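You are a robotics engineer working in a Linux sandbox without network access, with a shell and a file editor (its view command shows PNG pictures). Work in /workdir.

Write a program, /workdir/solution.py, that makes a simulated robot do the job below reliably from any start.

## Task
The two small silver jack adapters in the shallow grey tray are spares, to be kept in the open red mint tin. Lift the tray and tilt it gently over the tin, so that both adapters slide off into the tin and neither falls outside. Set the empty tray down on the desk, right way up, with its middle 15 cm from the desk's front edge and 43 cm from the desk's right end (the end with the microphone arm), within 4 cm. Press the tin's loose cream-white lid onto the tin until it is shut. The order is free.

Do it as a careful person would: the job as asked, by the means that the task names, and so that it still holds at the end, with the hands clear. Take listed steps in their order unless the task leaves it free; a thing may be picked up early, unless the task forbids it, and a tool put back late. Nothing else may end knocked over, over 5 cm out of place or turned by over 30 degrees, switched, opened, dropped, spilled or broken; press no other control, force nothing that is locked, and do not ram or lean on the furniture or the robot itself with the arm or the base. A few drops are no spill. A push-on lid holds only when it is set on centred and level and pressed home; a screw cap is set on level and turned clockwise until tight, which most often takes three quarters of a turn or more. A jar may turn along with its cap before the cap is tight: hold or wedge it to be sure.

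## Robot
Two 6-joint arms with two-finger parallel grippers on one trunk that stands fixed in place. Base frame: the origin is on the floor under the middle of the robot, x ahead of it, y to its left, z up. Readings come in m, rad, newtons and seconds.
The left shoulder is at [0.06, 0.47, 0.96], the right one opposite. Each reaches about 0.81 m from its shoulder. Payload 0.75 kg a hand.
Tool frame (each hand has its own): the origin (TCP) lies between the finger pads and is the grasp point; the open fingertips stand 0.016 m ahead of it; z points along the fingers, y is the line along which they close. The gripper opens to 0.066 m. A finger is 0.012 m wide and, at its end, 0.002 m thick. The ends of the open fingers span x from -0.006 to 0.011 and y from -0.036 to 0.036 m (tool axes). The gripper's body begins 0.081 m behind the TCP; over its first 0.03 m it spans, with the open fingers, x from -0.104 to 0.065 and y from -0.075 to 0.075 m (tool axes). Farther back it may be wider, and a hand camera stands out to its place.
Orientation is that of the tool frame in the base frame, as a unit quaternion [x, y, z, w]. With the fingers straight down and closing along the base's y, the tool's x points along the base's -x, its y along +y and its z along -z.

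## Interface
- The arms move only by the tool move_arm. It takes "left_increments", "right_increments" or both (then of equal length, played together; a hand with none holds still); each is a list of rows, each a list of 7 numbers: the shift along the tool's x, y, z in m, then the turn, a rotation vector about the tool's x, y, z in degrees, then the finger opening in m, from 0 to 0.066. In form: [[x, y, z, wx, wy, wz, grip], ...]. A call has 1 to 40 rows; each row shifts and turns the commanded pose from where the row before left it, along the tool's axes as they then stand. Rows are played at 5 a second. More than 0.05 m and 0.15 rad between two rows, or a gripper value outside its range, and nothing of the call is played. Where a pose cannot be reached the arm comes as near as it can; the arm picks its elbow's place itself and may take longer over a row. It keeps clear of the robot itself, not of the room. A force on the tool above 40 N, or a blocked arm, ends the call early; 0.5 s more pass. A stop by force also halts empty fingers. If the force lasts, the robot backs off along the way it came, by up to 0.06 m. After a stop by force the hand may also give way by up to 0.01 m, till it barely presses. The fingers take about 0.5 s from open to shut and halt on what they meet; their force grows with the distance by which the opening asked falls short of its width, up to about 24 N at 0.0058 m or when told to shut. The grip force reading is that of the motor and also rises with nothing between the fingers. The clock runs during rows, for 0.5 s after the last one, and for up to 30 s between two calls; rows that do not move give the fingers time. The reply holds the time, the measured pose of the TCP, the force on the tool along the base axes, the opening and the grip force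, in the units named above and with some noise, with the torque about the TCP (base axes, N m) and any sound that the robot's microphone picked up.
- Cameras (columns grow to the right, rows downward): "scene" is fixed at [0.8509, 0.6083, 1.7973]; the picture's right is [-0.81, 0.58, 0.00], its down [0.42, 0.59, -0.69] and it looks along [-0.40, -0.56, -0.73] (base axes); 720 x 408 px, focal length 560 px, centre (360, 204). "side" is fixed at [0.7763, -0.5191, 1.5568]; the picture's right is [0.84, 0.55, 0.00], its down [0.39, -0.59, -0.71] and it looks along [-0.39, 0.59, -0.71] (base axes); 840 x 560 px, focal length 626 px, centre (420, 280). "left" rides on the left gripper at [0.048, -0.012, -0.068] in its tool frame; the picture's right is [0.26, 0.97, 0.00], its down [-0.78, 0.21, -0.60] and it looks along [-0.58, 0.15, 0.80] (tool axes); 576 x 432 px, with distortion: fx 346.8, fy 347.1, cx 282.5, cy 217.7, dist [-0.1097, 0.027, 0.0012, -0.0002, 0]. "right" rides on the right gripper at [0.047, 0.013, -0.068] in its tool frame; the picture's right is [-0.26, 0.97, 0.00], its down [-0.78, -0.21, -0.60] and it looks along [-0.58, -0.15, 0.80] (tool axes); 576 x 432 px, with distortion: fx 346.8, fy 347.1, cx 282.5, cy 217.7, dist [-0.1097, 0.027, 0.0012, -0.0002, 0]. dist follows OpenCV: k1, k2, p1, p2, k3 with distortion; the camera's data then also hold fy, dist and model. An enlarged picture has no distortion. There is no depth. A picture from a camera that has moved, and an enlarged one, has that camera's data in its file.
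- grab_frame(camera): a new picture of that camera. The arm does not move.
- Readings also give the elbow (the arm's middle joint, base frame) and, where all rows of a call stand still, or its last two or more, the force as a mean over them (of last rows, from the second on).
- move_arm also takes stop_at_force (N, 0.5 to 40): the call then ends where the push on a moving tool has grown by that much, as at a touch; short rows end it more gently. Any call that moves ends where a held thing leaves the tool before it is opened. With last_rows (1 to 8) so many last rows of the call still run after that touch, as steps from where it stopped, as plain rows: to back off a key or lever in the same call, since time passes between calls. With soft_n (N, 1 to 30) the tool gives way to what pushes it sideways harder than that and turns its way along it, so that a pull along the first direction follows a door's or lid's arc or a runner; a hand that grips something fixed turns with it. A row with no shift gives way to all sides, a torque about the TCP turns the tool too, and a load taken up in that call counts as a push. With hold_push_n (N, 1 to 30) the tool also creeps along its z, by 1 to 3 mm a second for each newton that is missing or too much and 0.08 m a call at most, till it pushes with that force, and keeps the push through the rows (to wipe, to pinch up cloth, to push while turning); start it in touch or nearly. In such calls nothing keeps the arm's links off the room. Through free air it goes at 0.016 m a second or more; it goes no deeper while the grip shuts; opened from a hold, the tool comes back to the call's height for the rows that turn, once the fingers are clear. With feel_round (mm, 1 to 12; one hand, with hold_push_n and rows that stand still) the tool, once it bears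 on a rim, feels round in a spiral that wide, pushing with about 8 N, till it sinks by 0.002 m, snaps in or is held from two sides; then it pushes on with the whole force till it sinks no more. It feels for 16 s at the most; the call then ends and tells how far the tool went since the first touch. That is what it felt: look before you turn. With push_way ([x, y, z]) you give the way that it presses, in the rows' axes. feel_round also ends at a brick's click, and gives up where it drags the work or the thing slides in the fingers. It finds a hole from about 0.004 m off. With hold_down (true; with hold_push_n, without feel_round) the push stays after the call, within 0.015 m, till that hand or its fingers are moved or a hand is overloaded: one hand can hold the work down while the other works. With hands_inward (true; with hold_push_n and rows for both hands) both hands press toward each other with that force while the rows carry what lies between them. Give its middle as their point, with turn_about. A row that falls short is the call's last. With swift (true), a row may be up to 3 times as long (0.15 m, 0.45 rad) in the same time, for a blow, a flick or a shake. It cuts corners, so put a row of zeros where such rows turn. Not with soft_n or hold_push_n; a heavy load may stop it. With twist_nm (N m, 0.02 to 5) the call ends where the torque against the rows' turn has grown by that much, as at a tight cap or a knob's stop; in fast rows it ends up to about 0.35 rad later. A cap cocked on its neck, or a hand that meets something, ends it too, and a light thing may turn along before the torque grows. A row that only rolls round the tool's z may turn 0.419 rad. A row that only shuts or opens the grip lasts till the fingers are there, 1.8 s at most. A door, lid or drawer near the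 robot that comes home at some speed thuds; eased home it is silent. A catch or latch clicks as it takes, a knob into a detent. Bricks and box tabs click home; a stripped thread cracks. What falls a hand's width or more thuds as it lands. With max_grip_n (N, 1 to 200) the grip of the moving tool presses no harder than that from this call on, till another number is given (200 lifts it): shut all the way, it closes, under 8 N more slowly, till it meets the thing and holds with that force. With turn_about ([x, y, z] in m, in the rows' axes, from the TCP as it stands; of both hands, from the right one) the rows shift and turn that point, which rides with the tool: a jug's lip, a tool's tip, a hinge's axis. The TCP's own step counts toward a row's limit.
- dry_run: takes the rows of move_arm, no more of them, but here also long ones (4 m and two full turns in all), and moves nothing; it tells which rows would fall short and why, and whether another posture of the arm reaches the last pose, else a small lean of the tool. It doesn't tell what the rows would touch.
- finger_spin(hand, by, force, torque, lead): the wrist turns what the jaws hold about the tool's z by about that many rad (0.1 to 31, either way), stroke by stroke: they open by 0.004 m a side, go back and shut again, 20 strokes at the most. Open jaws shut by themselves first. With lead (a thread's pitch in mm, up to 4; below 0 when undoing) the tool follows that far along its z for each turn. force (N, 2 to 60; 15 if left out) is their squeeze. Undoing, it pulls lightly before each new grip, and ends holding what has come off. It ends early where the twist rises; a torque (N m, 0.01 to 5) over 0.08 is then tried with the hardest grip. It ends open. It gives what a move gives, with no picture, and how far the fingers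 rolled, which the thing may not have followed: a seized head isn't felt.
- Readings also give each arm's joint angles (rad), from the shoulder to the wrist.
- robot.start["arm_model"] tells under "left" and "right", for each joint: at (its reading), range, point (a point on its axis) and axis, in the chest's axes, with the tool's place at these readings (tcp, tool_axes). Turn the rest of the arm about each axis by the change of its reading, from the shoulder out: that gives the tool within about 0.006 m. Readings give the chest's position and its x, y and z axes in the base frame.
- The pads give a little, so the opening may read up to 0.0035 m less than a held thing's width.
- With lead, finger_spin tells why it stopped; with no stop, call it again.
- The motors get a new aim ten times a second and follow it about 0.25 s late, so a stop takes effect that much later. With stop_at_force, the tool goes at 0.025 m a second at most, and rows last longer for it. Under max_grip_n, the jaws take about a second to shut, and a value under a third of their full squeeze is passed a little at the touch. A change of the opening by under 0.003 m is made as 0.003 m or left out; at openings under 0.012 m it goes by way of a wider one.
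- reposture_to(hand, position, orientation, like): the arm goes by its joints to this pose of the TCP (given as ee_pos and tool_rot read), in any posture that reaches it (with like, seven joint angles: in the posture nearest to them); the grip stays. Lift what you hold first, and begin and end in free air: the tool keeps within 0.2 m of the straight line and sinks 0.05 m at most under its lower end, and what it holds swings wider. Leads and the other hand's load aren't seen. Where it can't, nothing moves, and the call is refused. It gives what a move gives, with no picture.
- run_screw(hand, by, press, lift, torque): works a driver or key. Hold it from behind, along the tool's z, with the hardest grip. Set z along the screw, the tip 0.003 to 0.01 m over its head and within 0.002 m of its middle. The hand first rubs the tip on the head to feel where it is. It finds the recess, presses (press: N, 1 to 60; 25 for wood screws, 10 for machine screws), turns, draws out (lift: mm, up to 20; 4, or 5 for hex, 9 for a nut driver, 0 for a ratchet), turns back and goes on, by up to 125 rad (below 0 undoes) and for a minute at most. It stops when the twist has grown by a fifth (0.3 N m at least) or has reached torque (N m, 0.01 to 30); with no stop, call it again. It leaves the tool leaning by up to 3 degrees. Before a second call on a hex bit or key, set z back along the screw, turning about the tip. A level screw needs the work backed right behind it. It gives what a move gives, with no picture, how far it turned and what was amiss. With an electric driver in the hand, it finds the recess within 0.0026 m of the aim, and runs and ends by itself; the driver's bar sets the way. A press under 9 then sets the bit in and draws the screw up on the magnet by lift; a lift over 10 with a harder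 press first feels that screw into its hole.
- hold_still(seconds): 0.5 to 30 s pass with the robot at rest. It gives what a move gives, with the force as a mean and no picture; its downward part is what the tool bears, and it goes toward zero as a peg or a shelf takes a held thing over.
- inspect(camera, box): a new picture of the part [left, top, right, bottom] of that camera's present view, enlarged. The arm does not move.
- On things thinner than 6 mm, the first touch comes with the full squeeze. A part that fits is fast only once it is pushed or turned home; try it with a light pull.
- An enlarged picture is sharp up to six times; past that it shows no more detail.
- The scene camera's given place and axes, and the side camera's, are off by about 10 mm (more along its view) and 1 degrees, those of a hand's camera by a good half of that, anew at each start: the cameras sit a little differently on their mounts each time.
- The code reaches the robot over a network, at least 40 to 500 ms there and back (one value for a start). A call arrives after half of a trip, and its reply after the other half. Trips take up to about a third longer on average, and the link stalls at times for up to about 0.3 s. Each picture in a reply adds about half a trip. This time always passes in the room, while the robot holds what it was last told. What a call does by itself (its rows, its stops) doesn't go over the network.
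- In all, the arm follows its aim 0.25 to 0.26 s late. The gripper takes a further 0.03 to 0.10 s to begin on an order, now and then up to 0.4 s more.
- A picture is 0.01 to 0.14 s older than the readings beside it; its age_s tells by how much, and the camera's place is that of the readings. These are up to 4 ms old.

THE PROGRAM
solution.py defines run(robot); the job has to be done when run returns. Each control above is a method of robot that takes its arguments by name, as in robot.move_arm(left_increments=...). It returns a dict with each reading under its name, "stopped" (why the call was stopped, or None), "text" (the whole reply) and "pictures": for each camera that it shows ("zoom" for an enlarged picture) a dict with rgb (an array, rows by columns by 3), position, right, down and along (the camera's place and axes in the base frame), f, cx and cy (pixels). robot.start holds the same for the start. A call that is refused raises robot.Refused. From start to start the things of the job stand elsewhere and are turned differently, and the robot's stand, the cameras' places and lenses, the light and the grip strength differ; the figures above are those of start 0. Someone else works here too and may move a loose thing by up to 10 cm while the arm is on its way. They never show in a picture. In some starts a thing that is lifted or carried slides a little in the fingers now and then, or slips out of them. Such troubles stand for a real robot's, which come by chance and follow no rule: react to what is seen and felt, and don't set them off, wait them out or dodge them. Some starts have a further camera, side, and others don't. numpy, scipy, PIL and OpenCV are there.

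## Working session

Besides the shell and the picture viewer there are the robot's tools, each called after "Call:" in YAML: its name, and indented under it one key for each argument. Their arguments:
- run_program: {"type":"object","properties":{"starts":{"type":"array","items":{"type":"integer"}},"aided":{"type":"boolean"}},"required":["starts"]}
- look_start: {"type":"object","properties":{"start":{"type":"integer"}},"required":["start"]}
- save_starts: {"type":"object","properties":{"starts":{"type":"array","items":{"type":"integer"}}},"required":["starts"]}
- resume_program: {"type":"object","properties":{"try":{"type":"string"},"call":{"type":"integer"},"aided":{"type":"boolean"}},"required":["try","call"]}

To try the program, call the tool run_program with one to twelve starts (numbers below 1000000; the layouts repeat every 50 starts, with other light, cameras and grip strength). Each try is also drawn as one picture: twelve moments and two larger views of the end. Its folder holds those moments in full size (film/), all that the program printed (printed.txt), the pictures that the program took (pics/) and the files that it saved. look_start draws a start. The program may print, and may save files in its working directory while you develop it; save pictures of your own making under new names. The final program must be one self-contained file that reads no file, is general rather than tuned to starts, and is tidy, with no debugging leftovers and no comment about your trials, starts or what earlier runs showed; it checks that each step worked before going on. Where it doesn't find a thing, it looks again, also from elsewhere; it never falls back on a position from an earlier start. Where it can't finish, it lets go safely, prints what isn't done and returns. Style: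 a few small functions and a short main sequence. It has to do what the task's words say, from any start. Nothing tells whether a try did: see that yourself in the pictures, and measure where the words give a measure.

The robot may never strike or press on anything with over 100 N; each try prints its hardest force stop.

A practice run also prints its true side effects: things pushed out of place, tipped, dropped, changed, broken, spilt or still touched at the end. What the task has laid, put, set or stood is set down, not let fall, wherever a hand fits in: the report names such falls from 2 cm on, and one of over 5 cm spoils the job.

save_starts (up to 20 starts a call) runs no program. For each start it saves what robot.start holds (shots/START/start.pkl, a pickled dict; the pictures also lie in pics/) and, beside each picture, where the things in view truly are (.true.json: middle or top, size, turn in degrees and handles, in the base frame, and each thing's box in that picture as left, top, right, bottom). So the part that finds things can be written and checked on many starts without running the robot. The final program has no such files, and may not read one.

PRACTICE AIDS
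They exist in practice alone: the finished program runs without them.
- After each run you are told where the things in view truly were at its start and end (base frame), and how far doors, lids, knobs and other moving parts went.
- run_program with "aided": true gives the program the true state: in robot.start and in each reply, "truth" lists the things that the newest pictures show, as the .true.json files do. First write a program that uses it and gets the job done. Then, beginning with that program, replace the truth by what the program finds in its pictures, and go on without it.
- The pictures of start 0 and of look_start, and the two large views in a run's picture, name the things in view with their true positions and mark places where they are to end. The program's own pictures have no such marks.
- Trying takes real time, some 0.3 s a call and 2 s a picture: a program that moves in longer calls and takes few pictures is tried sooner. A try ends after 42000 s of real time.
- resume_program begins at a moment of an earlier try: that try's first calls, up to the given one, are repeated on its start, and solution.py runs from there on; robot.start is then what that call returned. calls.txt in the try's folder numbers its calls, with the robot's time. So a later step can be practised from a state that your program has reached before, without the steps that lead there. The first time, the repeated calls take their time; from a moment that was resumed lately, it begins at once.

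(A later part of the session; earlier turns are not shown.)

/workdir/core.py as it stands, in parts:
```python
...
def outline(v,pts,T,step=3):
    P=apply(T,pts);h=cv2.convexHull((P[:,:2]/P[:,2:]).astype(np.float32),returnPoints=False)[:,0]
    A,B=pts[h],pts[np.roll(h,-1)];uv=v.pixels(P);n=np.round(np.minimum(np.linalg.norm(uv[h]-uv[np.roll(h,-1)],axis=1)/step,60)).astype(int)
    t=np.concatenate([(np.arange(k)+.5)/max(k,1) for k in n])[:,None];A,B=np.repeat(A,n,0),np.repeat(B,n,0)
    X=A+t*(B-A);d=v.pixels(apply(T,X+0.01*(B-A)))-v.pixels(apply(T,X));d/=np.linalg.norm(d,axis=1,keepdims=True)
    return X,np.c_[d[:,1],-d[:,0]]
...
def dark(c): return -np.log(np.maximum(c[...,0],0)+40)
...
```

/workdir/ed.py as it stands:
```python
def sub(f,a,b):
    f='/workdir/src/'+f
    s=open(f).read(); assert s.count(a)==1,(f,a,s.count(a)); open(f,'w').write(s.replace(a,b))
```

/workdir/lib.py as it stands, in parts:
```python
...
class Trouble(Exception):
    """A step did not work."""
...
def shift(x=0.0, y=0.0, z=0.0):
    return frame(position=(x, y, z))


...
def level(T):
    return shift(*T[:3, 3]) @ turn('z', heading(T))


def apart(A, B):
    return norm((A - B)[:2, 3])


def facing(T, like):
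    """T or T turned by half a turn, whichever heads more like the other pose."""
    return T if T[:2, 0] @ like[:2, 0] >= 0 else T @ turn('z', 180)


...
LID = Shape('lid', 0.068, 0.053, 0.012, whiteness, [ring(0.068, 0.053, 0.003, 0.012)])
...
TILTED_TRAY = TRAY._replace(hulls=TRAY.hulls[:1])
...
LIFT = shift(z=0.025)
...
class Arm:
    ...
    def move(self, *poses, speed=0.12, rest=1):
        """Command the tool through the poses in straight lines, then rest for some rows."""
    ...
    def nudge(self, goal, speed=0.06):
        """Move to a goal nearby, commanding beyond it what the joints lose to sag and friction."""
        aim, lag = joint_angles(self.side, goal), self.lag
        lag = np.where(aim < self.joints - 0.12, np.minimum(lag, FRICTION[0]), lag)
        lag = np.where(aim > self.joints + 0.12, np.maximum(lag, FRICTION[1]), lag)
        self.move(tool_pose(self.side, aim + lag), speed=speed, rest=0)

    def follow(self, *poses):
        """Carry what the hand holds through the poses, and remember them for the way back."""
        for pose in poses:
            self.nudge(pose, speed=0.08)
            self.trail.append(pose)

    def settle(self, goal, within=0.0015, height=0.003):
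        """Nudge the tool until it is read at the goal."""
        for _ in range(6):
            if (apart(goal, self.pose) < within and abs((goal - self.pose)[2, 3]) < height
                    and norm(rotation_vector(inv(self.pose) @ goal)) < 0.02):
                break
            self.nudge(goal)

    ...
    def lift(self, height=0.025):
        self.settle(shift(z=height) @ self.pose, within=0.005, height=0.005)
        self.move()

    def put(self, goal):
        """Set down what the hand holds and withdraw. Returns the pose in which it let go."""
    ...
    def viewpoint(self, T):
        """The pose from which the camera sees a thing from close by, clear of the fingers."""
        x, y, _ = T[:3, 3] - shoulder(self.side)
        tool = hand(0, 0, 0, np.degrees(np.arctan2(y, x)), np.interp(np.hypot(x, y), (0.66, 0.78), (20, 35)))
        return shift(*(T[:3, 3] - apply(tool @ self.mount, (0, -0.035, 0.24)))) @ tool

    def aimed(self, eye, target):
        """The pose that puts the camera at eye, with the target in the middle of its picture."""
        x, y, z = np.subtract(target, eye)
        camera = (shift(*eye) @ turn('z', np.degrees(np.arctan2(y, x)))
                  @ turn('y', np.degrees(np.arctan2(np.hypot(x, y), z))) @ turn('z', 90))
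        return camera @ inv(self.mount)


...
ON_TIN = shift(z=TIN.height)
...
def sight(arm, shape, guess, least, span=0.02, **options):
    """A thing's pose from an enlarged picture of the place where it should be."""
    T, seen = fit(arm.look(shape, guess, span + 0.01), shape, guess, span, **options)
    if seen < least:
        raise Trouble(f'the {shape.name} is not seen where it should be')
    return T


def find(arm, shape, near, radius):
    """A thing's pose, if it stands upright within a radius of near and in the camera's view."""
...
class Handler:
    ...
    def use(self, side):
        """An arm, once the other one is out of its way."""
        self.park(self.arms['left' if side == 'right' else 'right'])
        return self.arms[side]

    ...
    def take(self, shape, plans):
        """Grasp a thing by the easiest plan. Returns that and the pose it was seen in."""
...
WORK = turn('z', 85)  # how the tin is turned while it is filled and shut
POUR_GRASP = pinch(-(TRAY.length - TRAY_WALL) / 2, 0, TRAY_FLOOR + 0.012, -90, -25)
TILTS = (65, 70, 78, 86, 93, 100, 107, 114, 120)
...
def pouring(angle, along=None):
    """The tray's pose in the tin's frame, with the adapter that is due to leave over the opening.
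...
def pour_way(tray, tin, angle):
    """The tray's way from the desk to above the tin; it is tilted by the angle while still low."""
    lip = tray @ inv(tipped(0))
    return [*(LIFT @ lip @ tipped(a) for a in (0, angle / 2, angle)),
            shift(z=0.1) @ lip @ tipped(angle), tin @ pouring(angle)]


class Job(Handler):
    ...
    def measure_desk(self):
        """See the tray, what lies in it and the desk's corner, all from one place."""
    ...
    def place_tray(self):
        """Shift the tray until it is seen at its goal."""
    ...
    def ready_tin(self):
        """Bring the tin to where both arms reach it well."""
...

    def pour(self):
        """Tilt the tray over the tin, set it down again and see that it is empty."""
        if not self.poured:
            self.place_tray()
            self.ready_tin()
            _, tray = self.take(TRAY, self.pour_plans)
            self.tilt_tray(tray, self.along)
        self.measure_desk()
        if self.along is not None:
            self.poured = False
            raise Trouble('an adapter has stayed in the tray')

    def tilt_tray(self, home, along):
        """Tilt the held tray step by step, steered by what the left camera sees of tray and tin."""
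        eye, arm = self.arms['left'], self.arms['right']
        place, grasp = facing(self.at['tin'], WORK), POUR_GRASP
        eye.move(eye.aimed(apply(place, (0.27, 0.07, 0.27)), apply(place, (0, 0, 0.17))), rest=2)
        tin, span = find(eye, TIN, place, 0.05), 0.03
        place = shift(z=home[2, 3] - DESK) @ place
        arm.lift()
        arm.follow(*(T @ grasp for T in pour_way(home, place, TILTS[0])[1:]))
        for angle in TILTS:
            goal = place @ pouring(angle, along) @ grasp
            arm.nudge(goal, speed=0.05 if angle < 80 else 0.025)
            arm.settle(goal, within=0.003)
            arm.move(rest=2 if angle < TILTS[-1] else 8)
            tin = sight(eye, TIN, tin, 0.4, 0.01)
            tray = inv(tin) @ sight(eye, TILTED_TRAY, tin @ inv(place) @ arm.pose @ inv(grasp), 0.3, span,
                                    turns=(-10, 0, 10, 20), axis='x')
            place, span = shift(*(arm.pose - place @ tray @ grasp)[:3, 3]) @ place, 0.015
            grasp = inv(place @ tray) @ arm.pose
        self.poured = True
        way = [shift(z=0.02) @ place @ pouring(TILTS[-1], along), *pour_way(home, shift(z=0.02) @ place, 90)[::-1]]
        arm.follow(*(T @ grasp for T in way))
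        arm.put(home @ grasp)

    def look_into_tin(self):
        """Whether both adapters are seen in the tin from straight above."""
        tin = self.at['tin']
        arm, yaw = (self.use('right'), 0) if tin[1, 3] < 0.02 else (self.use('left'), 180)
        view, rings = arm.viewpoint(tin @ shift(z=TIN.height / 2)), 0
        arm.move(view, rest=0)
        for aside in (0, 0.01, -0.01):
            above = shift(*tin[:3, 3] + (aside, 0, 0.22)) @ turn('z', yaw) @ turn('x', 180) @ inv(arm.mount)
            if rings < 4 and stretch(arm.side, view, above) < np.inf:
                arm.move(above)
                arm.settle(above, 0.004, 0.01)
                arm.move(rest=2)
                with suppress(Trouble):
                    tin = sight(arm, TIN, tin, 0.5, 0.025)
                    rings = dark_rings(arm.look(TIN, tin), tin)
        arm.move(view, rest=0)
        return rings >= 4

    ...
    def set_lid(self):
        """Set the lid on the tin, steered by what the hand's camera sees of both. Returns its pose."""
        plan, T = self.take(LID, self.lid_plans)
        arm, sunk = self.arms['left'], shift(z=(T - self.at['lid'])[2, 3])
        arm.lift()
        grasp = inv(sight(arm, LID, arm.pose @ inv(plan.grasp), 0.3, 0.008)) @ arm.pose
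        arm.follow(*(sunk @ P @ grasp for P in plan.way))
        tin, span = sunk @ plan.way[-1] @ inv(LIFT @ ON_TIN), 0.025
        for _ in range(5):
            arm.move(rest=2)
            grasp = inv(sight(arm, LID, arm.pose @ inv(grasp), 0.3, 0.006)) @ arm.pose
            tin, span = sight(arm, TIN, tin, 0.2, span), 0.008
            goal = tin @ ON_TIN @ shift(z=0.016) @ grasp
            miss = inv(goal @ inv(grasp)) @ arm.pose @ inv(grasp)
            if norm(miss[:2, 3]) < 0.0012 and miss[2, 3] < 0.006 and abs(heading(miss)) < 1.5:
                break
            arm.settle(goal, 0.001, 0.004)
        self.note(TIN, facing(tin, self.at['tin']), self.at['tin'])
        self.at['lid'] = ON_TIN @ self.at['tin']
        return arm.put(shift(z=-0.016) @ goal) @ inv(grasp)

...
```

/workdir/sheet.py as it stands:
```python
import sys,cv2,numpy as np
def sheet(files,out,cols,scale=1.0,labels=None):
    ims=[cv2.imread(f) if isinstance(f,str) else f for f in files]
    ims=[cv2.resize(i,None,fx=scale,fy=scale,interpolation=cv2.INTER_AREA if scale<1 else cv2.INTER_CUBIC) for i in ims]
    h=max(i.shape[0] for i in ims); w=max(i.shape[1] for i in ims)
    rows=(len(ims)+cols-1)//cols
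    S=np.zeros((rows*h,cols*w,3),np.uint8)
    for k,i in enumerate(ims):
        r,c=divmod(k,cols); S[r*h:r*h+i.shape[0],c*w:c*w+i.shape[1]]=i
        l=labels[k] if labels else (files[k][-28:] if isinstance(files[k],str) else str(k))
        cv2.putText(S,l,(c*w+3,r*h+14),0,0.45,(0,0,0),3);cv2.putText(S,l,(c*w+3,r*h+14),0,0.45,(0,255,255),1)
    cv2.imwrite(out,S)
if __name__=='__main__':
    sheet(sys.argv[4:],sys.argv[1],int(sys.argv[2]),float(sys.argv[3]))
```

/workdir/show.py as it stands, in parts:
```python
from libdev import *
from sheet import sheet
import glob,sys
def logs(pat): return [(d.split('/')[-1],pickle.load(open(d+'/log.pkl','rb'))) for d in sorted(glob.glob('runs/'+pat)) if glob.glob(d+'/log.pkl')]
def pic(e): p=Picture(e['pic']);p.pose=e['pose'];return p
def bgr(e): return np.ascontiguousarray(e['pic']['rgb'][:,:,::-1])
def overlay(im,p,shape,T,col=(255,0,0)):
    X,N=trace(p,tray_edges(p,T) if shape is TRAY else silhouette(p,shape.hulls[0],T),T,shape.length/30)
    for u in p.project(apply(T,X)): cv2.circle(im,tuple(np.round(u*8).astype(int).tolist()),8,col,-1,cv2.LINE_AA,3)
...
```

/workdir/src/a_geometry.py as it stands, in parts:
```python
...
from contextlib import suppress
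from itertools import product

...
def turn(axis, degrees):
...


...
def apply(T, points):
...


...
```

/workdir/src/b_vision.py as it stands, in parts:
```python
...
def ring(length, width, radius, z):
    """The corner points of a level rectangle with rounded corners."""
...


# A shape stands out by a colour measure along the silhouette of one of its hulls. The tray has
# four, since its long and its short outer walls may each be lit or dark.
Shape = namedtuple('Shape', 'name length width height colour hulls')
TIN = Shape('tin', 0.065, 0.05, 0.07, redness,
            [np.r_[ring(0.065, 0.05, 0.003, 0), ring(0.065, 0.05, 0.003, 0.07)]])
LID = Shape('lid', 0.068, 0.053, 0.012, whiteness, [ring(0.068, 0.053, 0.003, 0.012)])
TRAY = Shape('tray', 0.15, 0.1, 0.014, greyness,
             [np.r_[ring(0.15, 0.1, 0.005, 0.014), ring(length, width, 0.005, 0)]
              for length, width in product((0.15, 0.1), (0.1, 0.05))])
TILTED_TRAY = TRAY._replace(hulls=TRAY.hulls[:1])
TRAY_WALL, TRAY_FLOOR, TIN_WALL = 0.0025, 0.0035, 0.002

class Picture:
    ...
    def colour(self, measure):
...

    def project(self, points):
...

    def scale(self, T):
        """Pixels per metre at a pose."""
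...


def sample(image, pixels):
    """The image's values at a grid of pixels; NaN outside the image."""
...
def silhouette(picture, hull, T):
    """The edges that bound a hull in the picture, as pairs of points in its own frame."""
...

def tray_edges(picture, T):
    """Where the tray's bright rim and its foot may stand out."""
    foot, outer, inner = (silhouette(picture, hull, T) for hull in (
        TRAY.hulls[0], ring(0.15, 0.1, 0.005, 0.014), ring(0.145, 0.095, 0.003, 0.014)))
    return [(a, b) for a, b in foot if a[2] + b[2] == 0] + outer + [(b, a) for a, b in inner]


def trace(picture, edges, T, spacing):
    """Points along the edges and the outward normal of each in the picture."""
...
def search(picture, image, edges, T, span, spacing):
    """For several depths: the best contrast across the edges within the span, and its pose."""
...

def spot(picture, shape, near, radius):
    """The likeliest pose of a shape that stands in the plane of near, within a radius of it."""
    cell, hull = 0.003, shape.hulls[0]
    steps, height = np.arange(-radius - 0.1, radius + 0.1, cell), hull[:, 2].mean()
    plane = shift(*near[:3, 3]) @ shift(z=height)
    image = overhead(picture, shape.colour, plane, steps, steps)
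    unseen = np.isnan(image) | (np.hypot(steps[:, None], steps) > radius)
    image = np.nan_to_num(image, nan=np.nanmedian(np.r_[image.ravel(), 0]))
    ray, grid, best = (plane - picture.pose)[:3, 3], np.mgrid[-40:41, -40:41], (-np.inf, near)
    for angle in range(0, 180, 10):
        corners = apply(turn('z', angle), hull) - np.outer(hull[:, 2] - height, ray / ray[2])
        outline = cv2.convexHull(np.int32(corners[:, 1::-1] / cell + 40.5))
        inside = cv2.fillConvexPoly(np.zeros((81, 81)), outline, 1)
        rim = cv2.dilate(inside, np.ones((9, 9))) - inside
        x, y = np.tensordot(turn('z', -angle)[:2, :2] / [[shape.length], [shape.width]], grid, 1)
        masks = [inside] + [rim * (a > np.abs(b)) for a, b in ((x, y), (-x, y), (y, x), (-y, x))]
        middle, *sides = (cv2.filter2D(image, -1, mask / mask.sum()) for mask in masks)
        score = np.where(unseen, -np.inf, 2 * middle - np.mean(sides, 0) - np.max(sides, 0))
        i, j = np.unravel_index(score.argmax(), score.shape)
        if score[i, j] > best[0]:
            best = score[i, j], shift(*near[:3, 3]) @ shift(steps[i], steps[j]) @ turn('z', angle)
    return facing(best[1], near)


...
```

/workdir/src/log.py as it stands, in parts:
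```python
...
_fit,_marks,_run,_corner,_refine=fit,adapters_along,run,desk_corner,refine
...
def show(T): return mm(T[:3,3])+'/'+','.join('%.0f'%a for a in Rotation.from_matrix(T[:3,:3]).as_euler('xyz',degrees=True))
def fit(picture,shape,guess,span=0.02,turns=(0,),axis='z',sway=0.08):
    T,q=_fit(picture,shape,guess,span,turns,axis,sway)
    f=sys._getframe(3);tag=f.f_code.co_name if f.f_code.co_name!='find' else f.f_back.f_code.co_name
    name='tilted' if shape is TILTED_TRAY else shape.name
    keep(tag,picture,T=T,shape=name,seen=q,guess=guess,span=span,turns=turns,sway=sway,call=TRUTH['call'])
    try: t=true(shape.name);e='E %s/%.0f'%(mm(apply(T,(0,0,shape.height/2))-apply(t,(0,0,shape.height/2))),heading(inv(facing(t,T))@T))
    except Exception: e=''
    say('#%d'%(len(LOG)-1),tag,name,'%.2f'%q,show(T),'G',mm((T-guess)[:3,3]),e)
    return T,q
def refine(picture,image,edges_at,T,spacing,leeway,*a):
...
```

```bash
cd /workdir; rm -rf src_v3; cp -r src src_v3; cat > /tmp/e.py <<'E'
from ed import sub
sub('b_vision.py','''# A shape stands out by a colour measure along the silhouette of one of its hulls. The tray has
# four, since its long and its short outer walls may each be lit or dark.
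Shape = namedtuple('Shape', 'name length width height colour hulls')
TIN = Shape('tin', 0.065, 0.05, 0.07, redness,
            [np.r_[ring(0.065, 0.05, 0.003, 0), ring(0.065, 0.05, 0.003, 0.07)]])
''','''# A shape stands out by a colour measure along the silhouette of one of its hulls, and round its
# hollows. The tray has four hulls, since its long and its short outer walls may each be lit or
# dark. The colour of a whole shape ends at its silhouette.
Shape = namedtuple('Shape', 'name length width height colour hulls hollows whole',
                   defaults=[(), False])
TIN = Shape('tin', 0.065, 0.05, 0.07, redness,
            [np.r_[ring(0.065, 0.05, 0.003, 0), ring(0.065, 0.05, 0.003, 0.07)]], whole=True)
SHADED_TIN = TIN._replace(hollows=[ring(0.061, 0.046, 0.001, 0.07)])
''')
sub('b_vision.py','''TILTED_TRAY = TRAY._replace(hulls=TRAY.hulls[:1])
''','''TILTED_TRAY = TRAY._replace(hulls=TRAY.hulls[:1], whole=True)
ROUND_LID = np.r_[ring(0.072, 0.057, 0.003, -0.002), ring(0.072, 0.057, 0.003, 0.014)]
''')
sub('b_vision.py','''def tray_edges(picture, T):
    """Where the tray's bright rim and its foot may stand out."""
    foot, outer, inner = (silhouette(picture, hull, T) for hull in (
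        TRAY.hulls[0], ring(0.15, 0.1, 0.005, 0.014), ring(0.145, 0.095, 0.003, 0.014)))
    return [(a, b) for a, b in foot if a[2] + b[2] == 0] + outer + [(b, a) for a, b in inner]
''','''def outline(picture, hull, hollows, T):
    """The silhouette of a hull and, running the other way round, those of its hollows."""
    inner = [(b, a) for hollow in hollows for a, b in silhouette(picture, hollow, T)]
    return silhouette(picture, hull, T) + inner


def tray_edges(picture, T):
    """Where the tray's foot and its bright rim may stand out."""
    foot = [(a, b) for a, b in silhouette(picture, TRAY.hulls[0], T) if a[2] + b[2] == 0]
    return foot + outline(picture, ring(0.15, 0.1, 0.005, 0.014), [ring(0.145, 0.095, 0.003, 0.014)], T)
''')
s=open('src/b_vision.py').read()
a=s.index('def fit(picture');b=s.index('def spot(')
s=s[:a]+'''def wholeness(picture, image, shape, T):
    """From -1 to 1: how far the shape's colour ends at its silhouette and does not go on outside."""
    points, normals = trace(picture, silhouette(picture, shape.hulls[0], T), T, shape.length / 48)
    steps = np.array([-1.5, 1.5, 3, 5, 7, 9])[:, None, None] / 1000 * picture.scale(T)
    inside, *outside = sample(image, picture.project(apply(T, points)) + steps * normals)
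    return np.clip(np.nan_to_num(inside - np.fmax.reduce(outside)) / 0.15, -1, 1).mean()


def fit(picture, shape, guess, span=0.02, turns=(0,), axis='z', sway=0.08, pull=0, hidden=None):
    """The pose of a shape near a guess, and the share of its outline that is seen there.

    The guess is shifted by up to the span and turned about the axis by each of the turns. A pull
    favours poses near it. What lies behind the hull of the hidden points is left out.
    """
    image, spacing = picture.colour(shape.colour), shape.length / 12
    leeway, fits = (0.03, 0.03, 0.03, sway, sway, sway), []
    if hidden is not None:
        cv2.fillConvexPoly(image, cv2.convexHull(np.int32(picture.project(hidden))), np.nan)
    for hull in shape.hulls:
        edges_at = partial(outline, picture, hull, shape.hollows)
        starts = [start for T in (guess @ turn(axis, angle) for angle in turns)
                  for start in search(picture, image, edges_at(T), T, span, spacing)]
        starts = sorted(starts, key=lambda start: -start[0])[:4 + 3 * len(turns[:4])]
        fits += [refine(picture, image, edges_at, T, spacing / 4, leeway) for _, T in starts]
    if shape is TRAY:
        image, edges_at = picture.colour(whiteness), partial(tray_edges, picture)
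        fits = [refine(picture, image, edges_at, T, spacing / 4, leeway, (5, 3, 3)) for T, _ in fits]
    merits = [seen + shape.whole * wholeness(picture, image, shape, T)
              - pull * (norm((T - guess)[:3, 3]) / span) ** 2 for T, seen in fits]
    return fits[np.argmax(merits)]


'''+s[b:]
open('src/b_vision.py','w').write(s)
sub('b_vision.py',"        outline = cv2.convexHull(np.int32(corners[:, 1::-1] / cell + 40.5))\n        inside = cv2.fillConvexPoly(np.zeros((81, 81)), outline, 1)","        polygon = cv2.convexHull(np.int32(corners[:, 1::-1] / cell + 40.5))\n        inside = cv2.fillConvexPoly(np.zeros((81, 81)), polygon, 1)")
sub('a_geometry.py','from itertools import product','from functools import partial\nfrom itertools import product')
sub('log.py','''def fit(picture,shape,guess,span=0.02,turns=(0,),axis='z',sway=0.08):
    T,q=_fit(picture,shape,guess,span,turns,axis,sway)''','''def fit(picture,shape,guess,span=0.02,turns=(0,),axis='z',sway=0.08,pull=0,hidden=None):
    T,q=_fit(picture,shape,guess,span,turns,axis,sway,pull,hidden)''')
sub('log.py','sway=sway,call=','sway=sway,pull=pull,hidden=hidden,call=')
E
python3 /tmp/e.py 2>&1 || PYTHONPATH=. python3 /tmp/e.py; ./mk.sh log
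cat > t58.py <<'E'
from show import *
from multiprocessing import Pool
cv2.setNumThreads(1)
C=[]
for n,L in logs('03[3-6]*'):
    for i,e in enumerate(L):
        if e.get('shape')=='tin' and e.get('span') and not (L[i-1].get('shape')=='lid' and L[i-1].get('span')==.006): C.append((n,i,e))
def job(k):
    n,i,e=C[k];return fit(pic(e),TIN,e['guess'],e['span'],e['turns'],'z',e['sway'])
with Pool(2) as P: R=P.map(job,range(len(C)))
ims=[];lab=[]
for (n,i,e),(T,q) in zip(C,R):
    if norm((T-e['T'])[:3,3])>.002:
        print(n,i,e['tag'],'%.2f %.2f'%(e['seen'],q),((T-e['T'])[:3,3]*1000).round())
        ims.append(overlay(overlay(bgr(e).copy(),pic(e),TIN,e['T']),pic(e),TIN,T,(0,255,0)));lab.append(n[4:]+' %d'%i)
print(len(C));sheet(ims[:20],'v/a.png',5,.5,lab)
E
time python3 t58.py
```

```text
033_start18 70 take 0.56 0.55 [-2. -2. -1.]
033_start36 19 take 0.10 0.06 [-41.   9.  13.]
033_start38 36 tilt_tray 0.70 0.69 [ 0. -0. -3.]
034_start0 29 tilt_tray 0.71 0.65 [ 1. -4. -6.]
034_start0 33 tilt_tray 0.64 0.63 [ 1. -4. -5.]
034_start20 28 tilt_tray 0.61 0.57 [ 2. -7. -3.]
034_start20 32 tilt_tray 0.63 0.60 [ 2. -8. -4.]
035_start18 28 tilt_tray 0.70 0.67 [ 1. -6. -4.]
035_start36 28 tilt_tray 0.69 0.59 [ 3. -9. -6.]
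036_start20 26 tilt_tray 0.68 0.61 [ 2. -8. -5.]
036_start25 50 look_into_tin 0.91 0.90 [-3. -1.  5.]
036_start39 34 tilt_tray 0.68 0.66 [ 1. -3. -4.]
036_start39 52 tilt_tray 0.66 0.60 [ 0. -6. -6.]
330
real	0m36.106s
user	1m6.563s
sys	0m2.080s
```

View /workdir/v/a.png

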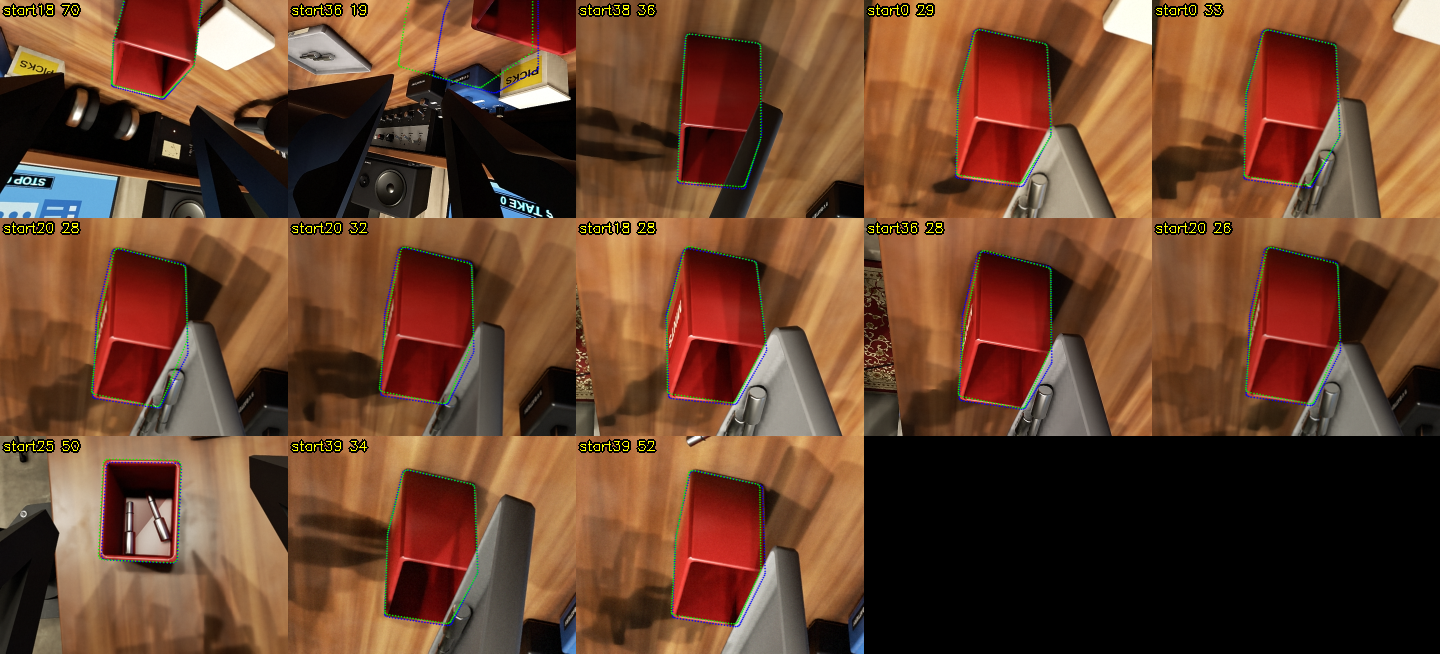

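```bash
cd /workdir; cat > t59.py <<'E'
from show import *
import re
for n,L in logs('037*'):
    t={e['view']:e['tin'] for e in L if e['tag']=='view'};l=[x for x in open('runs/'+n+'/trace.txt') if 'TINS' in x][0].split()[2:]
    l=[np.array(x.split('/')[0].split(','),float) for x in l]
    e=[e for e in L if e['tag']=='view'][0]
    print(n,'D-left',(t['D'][:3,3]*1000-l[0]).round(),'B-left',(t['B'][:3,3]*1000-l[0]).round(),'D-right',(t['D'][:3,3]*1000-l[1]).round())
O=pickle.load(open('v/views.pkl','rb'))
print([(o['n'],o['i'],o['view']) for o in O if norm((max(o['ct'],key=lambda c:c[1])[0]-o['tin'])[:3,3])>.002], {v:np.percentile([max(c[1] for c in o['ct']) for o in O if o['view']==v],[0,10,50]).round(2).tolist() for v in 'BD'})
for v in 'BD': print(v,[(a,round(min(max(cs,key=lambda c:c[1]+c[2])[1] for o in O if o['view']==v and o['angle']==a for g,cs in o['R']),2).item()) for a in sorted({o['angle'] for o in O if o['view']==v})])
E
python3 t59.py
```

```text
037_start0 D-left [ 1. -7. -6.] B-left [  5.   1. -10.] D-right [  3. -18.  -6.]
037_start18 D-left [  3. -10.   3.] B-left [ 3.  0. -6.] D-right [  2. -19.   3.]
037_start20 D-left [ 1. -5. -5.] B-left [ 2. -2. -5.] D-right [ 1.  3. -5.]
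037_start25 D-left [ 8.  3. 13.] B-left [-9. -7. 12.] D-right [  7. -27.  13.]
037_start38 D-left [-11.  -6. -19.] B-left [  6.   4. -16.] D-right [ -8.  -3. -19.]
037_start39 D-left [  0.  -4. -10.] B-left [  4.   3. -12.] D-right [  0. -29. -10.]
[('037_start0', 13, 'D'), ('037_start38', 13, 'D'), ('037_start38', 14, 'D')] {'B': [0.8, 0.86, 0.93], 'D': [0.76, 0.81, 0.93]}
B [(65, 0.57), (70, 0.59), (78, 0.43), (86, 0.6), (93, 0.61), (100, 0.53), (107, 0.55), (114, 0.63), (120, 0.62)]
D [(65, 0.73), (78, 0.47), (86, 0.51), (100, 0.64), (107, 0.35), (120, 0.28)]
```

```bash
cd /workdir; cat > /tmp/e.py <<'E'
from ed import sub
sub('b_vision.py',"ring(0.065, 0.05, 0.003, 0.07)]], whole=True)","ring(0.065, 0.05, 0.003, 0.07)]])")
sub('b_vision.py',"0.001, 0.07)])\n","0.001, 0.07)], whole=True)\n")
s=open('src/e_job.py').read()
a=s.index('    def pour(self):');b=s.index('    def look_into_tin')
s=s[:a]+'''    def pour(self):
        """Tilt the tray over the tin, set it down again and see that it is empty."""
        if not self.poured:
            self.place_tray()
            self.ready_tin()
            arm, tin = self.use('right'), facing(self.at['tin'], WORK)
            arm.move(arm.viewpoint(tin @ shift(z=TIN.height / 2)), rest=2)
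            tin = level(find(arm, TIN, tin, 0.06))
            _, home = self.take(TRAY, self.pour_plans)
            tin, grasp = self.tilt_tray(home, shift(z=(home - tin)[2, 3] + 0.01) @ tin)
            self.poured, tin = True, shift(z=0.02) @ tin
            way = tin @ pouring(TILTS[-1], self.along), *pour_way(home, tin, 90)[::-1]
            arm.follow(*(T @ grasp for T in way))
            arm.put(home @ grasp)
        self.measure_desk()
        if self.along is not None:
            self.poured = False
            raise Trouble('an adapter has stayed in the tray')

    def watch_tin(self, angle):
        """The tin as the left camera sees it from where a tray with that tilt is not edge-on."""
        arm, near = self.arms['left'], facing(self.at['tin'], WORK)
        eye = (0.24, 0.15, 0.24) if angle < 90 else (0.19, 0.2, 0.21)
        arm.move(arm.aimed(apply(near, eye), apply(near, (0, -0.025, 0.155))), rest=2)
        tin = find(arm, TIN, near, 0.05)
        if apart(tin, near) > 0.03:
            raise Trouble('the tin has been moved')
        return tin

    def tilt_tray(self, home, tin):
        """Tilt the held tray step by step, each time until the left camera sees it in its place.

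        Returns the tin's pose and the grasp on the tray as they then hold for the right arm.
        """
        arm, grasp = self.arms['right'], POUR_GRASP
        self.watch_tin(TILTS[0])
        arm.lift()
        arm.follow(*(T @ grasp for T in pour_way(home, tin, TILTS[0])[1:]))
        for angle in TILTS:
            aim, span = pouring(angle, self.along), 0.03 if angle < 75 else 0.015
            for tolerance in (0.008, 0.01, 0.012, 0.015):
                arm.nudge(tin @ aim @ grasp, speed=0.05 if angle < 80 else 0.025)
                arm.settle(tin @ aim @ grasp, within=0.003)
                seen = self.watch_tin(angle)
                guess = seen @ inv(tin) @ arm.pose @ inv(grasp)
                tray = inv(seen) @ sight(self.arms['left'], TILTED_TRAY, guess, 0.3, span,
                                         turns=(-10, 0, 10, 20), axis='x', pull=0.3)
                tin = shift(*(arm.pose - tin @ tray @ grasp)[:3, 3]) @ tin
                grasp = inv(tin @ tray) @ arm.pose
                if norm((tray - aim)[:3, 3]) < tolerance:
                    break
            else:
                raise Trouble('the tray does not get to its place over the tin')
        return tin, grasp

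'''+s[b:]
a=s.index("        arm.follow(*(sunk @ P @ grasp for P in plan.way))");b=s.index("            goal = tin @ ON_TIN @ shift(z=0.016)")
s=s[:a]+'''        tin, span = sunk @ plan.way[-1] @ inv(LIFT @ ON_TIN), 0.025
        backed_off = tin @ ON_TIN @ shift(z=0.008) @ grasp @ shift(z=-0.02)
        arm.follow(sunk @ plan.way[0] @ grasp, backed_off)
        for _ in range(5):
            arm.move(rest=2)
            lid = sight(arm, LID, arm.pose @ inv(grasp), 0.3, 0.006)
            tin = sight(arm, SHADED_TIN, tin, 0.15, span, hidden=apply(lid, ROUND_LID))
            grasp, span = inv(lid) @ arm.pose, 0.008
'''+s[b:]
s=s.replace("            miss = inv(goal @ inv(grasp)) @ arm.pose @ inv(grasp)\n","            miss = inv(goal @ inv(grasp)) @ lid\n")
open('src/e_job.py','w').write(s)
E
PYTHONPATH=. python3 /tmp/e.py; ./mk.sh log; python3 -m pyflakes lib.py 2>&1 | head
```

```text
python3.13: No module named pyflakes
```

Call:
run_program:
  starts: [39,25,0,38]
  aided: true

```text
start 39: the program ran to its end; ended at 406 s after 346 calls; force stops 0; side effects: none; picture: runs/038_start39/film.png
truly, at the start (base frame, m): badge blank tray middle [0.4, -0.13, 0.807], turned -90.0 degrees; mint tin middle [0.392, 0.032, 0.835], turned 87.0 degrees; jack adapter middle [0.4, -0.146, 0.809], turned -90.0 degrees; jack adapter middle [0.409, -0.121, 0.809], turned -90.0 degrees; studio desk top [0.42, 0.04, 0.8], turned -90.0 degrees; microphone boom middle [0.422, -0.286, 1.223], turned to 45.0 degrees (shut -5.0, open 45.0); mint tin lid middle [0.4, 0.15, 0.806], turned -90.0 degrees; gate pedal footswitch middle [0.566, -0.142, 0.847], slid to -0.0 (shut 0.0, open 0.004); headphones middle [0.421, 0.394, 0.842], turned -70.0 degrees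; preamp power switch middle [0.632, -0.24, 0.911], turned to 38.0 degrees (shut 0.0, open 38.0); chorus pedal footswitch middle [0.596, -0.067, 0.847], slid to -0.0 (shut 0.0, open 0.004); pick box lid middle [0.62, 0.015, 0.849], turned -78.0 degrees
truly, at the end (base frame, m): badge blank tray middle [0.384, -0.237, 0.807], turned -117.0 degrees; mint tin middle [0.321, 0.029, 0.835], turned 83.0 degrees; jack adapter middle [0.319, 0.033, 0.808], turned 85.0 degrees; jack adapter middle [0.308, 0.033, 0.808], turned 82.0 degrees; studio desk top [0.42, 0.04, 0.8], turned -90.0 degrees; headphones middle [0.421, 0.394, 0.842], turned -70.0 degrees; microphone arm middle [0.294, -0.579, 0.965], turned to -20.0 degrees (shut -20.0, open 80.0); mint tin lid middle [0.321, 0.029, 0.876], turned -98.0 degrees; microphone boom middle [0.422, -0.286, 1.223], turned to 45.0 degrees (shut -5.0, open 45.0); space bar middle [0.267, 0.16, 0.678], slid to -0.0 (shut 0.0, open 0.002); headphone lead middle [0.396, 0.573, 0.808]; right arrow key middle [0.267, -0.041, 0.678], slid to -0.0 (shut 0.0, open 0.002); gate pedal footswitch middle [0.566, -0.142, 0.847], slid to -0.0 (shut 0.0, open 0.004); down arrow key middle [0.267, -0.022, 0.678], slid to -0.0 (shut 0.0, open 0.002); computer keyboard middle [0.309, 0.12, 0.667], turned -90.0 degrees; right alt key middle [0.267, 0.084, 0.678], slid to -0.0 (shut 0.0, open 0.002)
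truly, parts that move: microphone boom turns from -5 (shut) to 45 (open) degrees: 45 at the start, 45 to 45 on the way, 45 at the end; gate pedal footswitch slides from 0 (shut) to 4 (open) mm: -0 at the start, -0 to -0 on the way, -0 at the end; preamp power switch turns from 0 (shut) to 38 (open) degrees: 38 at the start, 38 to 38 on the way, 38 at the end; chorus pedal footswitch slides from 0 (shut) to 4 (open) mm: -0 at the start, -0 to -0 on the way, -0 at the end; microphone arm turns from -20 (shut) to 80 (open) degrees: -20 at the start, -20 to -20 on the way, -20 at the end; function key slides from 0 (shut) to 2 (open) mm: -0 at the start, -0 to -0 on the way, -0 at the end; space bar slides from 0 (shut) to 2 (open) mm: -0 at the start, -0 to -0 on the way, -0 at the end; right alt key slides from 0 (shut) to 2 (open) mm: -0 at the start, -0 to -0 on the way, -0 at the end
Trouble: the tin is not seen where it should be.
The job is done.

start 25: the program ran to its end; ended at 878 s after 665 calls; force stops 3, the hardest at 41 N; side effects: none; picture: runs/038_start25/film.png
truly, at the start (base frame, m): badge blank tray middle [0.5, -0.18, 0.807], turned -90.0 degrees; mint tin middle [0.598, 0.013, 0.835], turned 69.0 degrees; jack adapter middle [0.5, -0.196, 0.809], turned -90.0 degrees; jack adapter middle [0.509, -0.171, 0.809], turned -90.0 degrees; studio desk top [0.52, -0.01, 0.8], turned -90.0 degrees; microphone boom middle [0.522, -0.336, 1.223], turned to 45.0 degrees (shut -5.0, open 45.0); mint tin lid middle [0.5, 0.1, 0.806], turned -90.0 degrees; headphones middle [0.521, 0.345, 0.842], turned -70.0 degrees
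truly, at the end (base frame, m): badge blank tray middle [0.467, -0.277, 0.807], turned -117.0 degrees; mint tin middle [0.611, 0.013, 0.835], turned 74.0 degrees; jack adapter middle [0.614, 0.017, 0.808], turned 73.0 degrees; jack adapter middle [0.601, 0.019, 0.808], turned 77.0 degrees; studio desk top [0.52, -0.01, 0.8], turned -90.0 degrees; headphones middle [0.521, 0.345, 0.842], turned -70.0 degrees; microphone arm middle [0.395, -0.629, 0.965], turned to -20.0 degrees (shut -20.0, open 80.0); microphone boom middle [0.522, -0.336, 1.223], turned to 45.0 degrees (shut -5.0, open 45.0); right arrow key middle [0.367, -0.091, 0.678], slid to -0.0 (shut 0.0, open 0.002); down arrow key middle [0.367, -0.072, 0.678], slid to -0.0 (shut 0.0, open 0.002); headphone lead middle [0.495, 0.523, 0.808]; up arrow key middle [0.387, -0.072, 0.678], slid to -0.0 (shut 0.0, open 0.002); left arrow key middle [0.367, -0.052, 0.678], slid to -0.0 (shut 0.0, open 0.002); gate pedal footswitch middle [0.666, -0.192, 0.847], slid to -0.0 (shut 0.0, open 0.004); right shift key middle [0.391, -0.006, 0.678], slid to -0.0 (shut 0.0, open 0.002)
truly, parts that move: microphone boom turns from -5 (shut) to 45 (open) degrees: 45 at the start, 45 to 45 on the way, 45 at the end; left alt key slides from 0 (shut) to 2 (open) mm: -0 at the start, -0 to -0 on the way, -0 at the end; left control key slides from 0 (shut) to 2 (open) mm: -0 at the start, -0 to -0 on the way, -0 at the end; function key slides from 0 (shut) to 2 (open) mm: -0 at the start, -0 to -0 on the way, -0 at the end; space bar slides from 0 (shut) to 2 (open) mm: -0 at the start, -0 to -0 on the way, -0 at the end; comma key slides from 0 (shut) to 2 (open) mm: -0 at the start, -0 to -0 on the way, -0 at the end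; full stop key slides from 0 (shut) to 2 (open) mm: -0 at the start, -0 to -0 on the way, -0 at the end; right alt key slides from 0 (shut) to 2 (open) mm: -0 at the start, -0 to -0 on the way, -0 at the end
Trouble: the right arm stopped: stopped in row 1 (right hand): the force on the tool passed its limit at 40 N (the readings are from after the stop); the commanded pose is now the measured one.
Trouble: the right arm stopped: stopped in row 2 (right hand): the force on the tool passed its limit at 40 N (the readings are from after the stop); the commanded pose is now the measured one.
Trouble: the lid is not found.
Trouble: the lid is not found.
Trouble: the lid is not found.
Trouble: the lid is not found.
Trouble: the lid is not found.
Trouble: the lid is not found.
Trouble: the lid is not found.
Trouble: the lid is not found.
Not done: putting the tin back.

start 0: the program ran to its end; ended at 666 s after 482 calls; force stops 1, the hardest at 41 N; side effects: none; picture: runs/038_start0/film.png
truly, at the start (base frame, m): badge blank tray middle [0.5, -0.18, 0.807], turned -90.0 degrees; mint tin middle [0.623, 0.044, 0.835], turned 93.0 degrees; jack adapter middle [0.5, -0.196, 0.809], turned -90.0 degrees; jack adapter middle [0.509, -0.171, 0.809], turned -90.0 degrees; studio desk top [0.52, -0.01, 0.8], turned -90.0 degrees; microphone boom middle [0.522, -0.336, 1.223], turned to 45.0 degrees (shut -5.0, open 45.0); mint tin lid middle [0.5, 0.1, 0.806], turned -90.0 degrees; headphones middle [0.521, 0.344, 0.842], turned -70.0 degrees
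truly, at the end (base frame, m): badge blank tray middle [0.496, -0.295, 0.807], turned -110.0 degrees; mint tin middle [0.614, 0.043, 0.835], turned 107.0 degrees; jack adapter middle [0.612, 0.044, 0.808], turned 122.0 degrees; jack adapter middle [0.627, 0.052, 0.808], turned 108.0 degrees; studio desk top [0.52, -0.01, 0.8], turned -90.0 degrees; headphones middle [0.521, 0.344, 0.842], turned -70.0 degrees; right arrow key middle [0.367, -0.091, 0.678], slid to -0.0 (shut 0.0, open 0.002); microphone arm middle [0.394, -0.629, 0.965], turned to -20.0 degrees (shut -20.0, open 80.0); down arrow key middle [0.367, -0.072, 0.678], slid to -0.0 (shut 0.0, open 0.002); microphone boom middle [0.522, -0.336, 1.223], turned to 45.0 degrees (shut -5.0, open 45.0); headphone lead middle [0.496, 0.523, 0.808]; up arrow key middle [0.387, -0.072, 0.678], slid to -0.0 (shut 0.0, open 0.002); left arrow key middle [0.367, -0.052, 0.678], slid to -0.0 (shut 0.0, open 0.002); computer mouse middle [0.44, -0.48, 0.679], turned -98.0 degrees; right shift key middle [0.391, -0.006, 0.678], slid to -0.0 (shut 0.0, open 0.002); enter key middle [0.412, -0.013, 0.678], slid to -0.0 (shut 0.0, open 0.002)
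truly, parts that move: microphone boom turns from -5 (shut) to 45 (open) degrees: 45 at the start, 45 to 45 on the way, 45 at the end; right arrow key slides from 0 (shut) to 2 (open) mm: -0 at the start, -0 to -0 on the way, -0 at the end; left alt key slides from 0 (shut) to 2 (open) mm: -0 at the start, -0 to -0 on the way, -0 at the end; function key slides from 0 (shut) to 2 (open) mm: -0 at the start, -0 to -0 on the way, -0 at the end; left control key slides from 0 (shut) to 2 (open) mm: -0 at the start, -0 to -0 on the way, -0 at the end; space bar slides from 0 (shut) to 2 (open) mm: -0 at the start, -0 to -0 on the way, -0 at the end; full stop key slides from 0 (shut) to 2 (open) mm: -0 at the start, -0 to -0 on the way, -0 at the end; right alt key slides from 0 (shut) to 2 (open) mm: -0 at the start, -0 to -0 on the way, -0 at the end
Trouble: the left hand has missed its grasp.
Trouble: the lid does not hold.
The job is done.

start 38: the program ran to its end; ended at 403 s after 354 calls; force stops 0; side effects: none; picture: runs/038_start38/film.png
truly, at the start (base frame, m): badge blank tray middle [0.4, -0.13, 0.807], turned -90.0 degrees; mint tin middle [0.547, 0.079, 0.835], turned -82.0 degrees; jack adapter middle [0.4, -0.146, 0.809], turned -90.0 degrees; jack adapter middle [0.409, -0.121, 0.809], turned -90.0 degrees; studio desk top [0.42, 0.04, 0.8], turned -90.0 degrees; microphone boom middle [0.422, -0.286, 1.223], turned to 45.0 degrees (shut -5.0, open 45.0); mint tin lid middle [0.4, 0.15, 0.806], turned -90.0 degrees; gate pedal footswitch middle [0.566, -0.142, 0.847], slid to -0.0 (shut 0.0, open 0.004); headphones middle [0.421, 0.394, 0.842], turned -70.0 degrees; chorus pedal footswitch middle [0.596, -0.067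, 0.847], slid to -0.0 (shut 0.0, open 0.004); preamp power switch middle [0.632, -0.24, 0.911], turned to 38.0 degrees (shut 0.0, open 38.0)
truly, at the end (base frame, m): badge blank tray middle [0.398, -0.249, 0.807], turned -113.0 degrees; mint tin middle [0.528, 0.084, 0.835], turned -83.0 degrees; jack adapter middle [0.537, 0.091, 0.808], turned 116.0 degrees; jack adapter middle [0.525, 0.077, 0.808], turned 128.0 degrees; studio desk top [0.42, 0.04, 0.8], turned -90.0 degrees; headphones middle [0.421, 0.394, 0.842], turned -70.0 degrees; microphone arm middle [0.294, -0.579, 0.965], turned to -20.0 degrees (shut -20.0, open 80.0); microphone boom middle [0.422, -0.286, 1.223], turned to 45.0 degrees (shut -5.0, open 45.0); space bar middle [0.267, 0.16, 0.678], slid to -0.0 (shut 0.0, open 0.002); right arrow key middle [0.267, -0.041, 0.678], slid to -0.0 (shut 0.0, open 0.002); mint tin lid middle [0.528, 0.084, 0.876], turned -81.0 degrees; gate pedal footswitch middle [0.566, -0.142, 0.847], slid to -0.0 (shut 0.0, open 0.004); down arrow key middle [0.267, -0.022, 0.678], slid to -0.0 (shut 0.0, open 0.002); computer keyboard middle [0.309, 0.12, 0.667], turned -90.0 degrees; right alt key middle [0.267, 0.084, 0.678], slid to -0.0 (shut 0.0, open 0.002); left arrow key middle [0.267, -0.002, 0.678], slid to -0.0 (shut 0.0, open 0.002)
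truly, parts that move: microphone boom turns from -5 (shut) to 45 (open) degrees: 45 at the start, 45 to 45 on the way, 45 at the end; gate pedal footswitch slides from 0 (shut) to 4 (open) mm: -0 at the start, -0 to -0 on the way, -0 at the end; chorus pedal footswitch slides from 0 (shut) to 4 (open) mm: -0 at the start, -0 to -0 on the way, -0 at the end; preamp power switch turns from 0 (shut) to 38 (open) degrees: 38 at the start, 38 to 38 on the way, 38 at the end; microphone arm turns from -20 (shut) to 80 (open) degrees: -20 at the start, -20 to -20 on the way, -20 at the end; function key slides from 0 (shut) to 2 (open) mm: -0 at the start, -0 to -0 on the way, -0 at the end; space bar slides from 0 (shut) to 2 (open) mm: -0 at the start, -0 to -0 on the way, -0 at the end; left alt key slides from 0 (shut) to 2 (open) mm: -0 at the start, -0 to -0 on the way, -0 at the end
The job is done.
```

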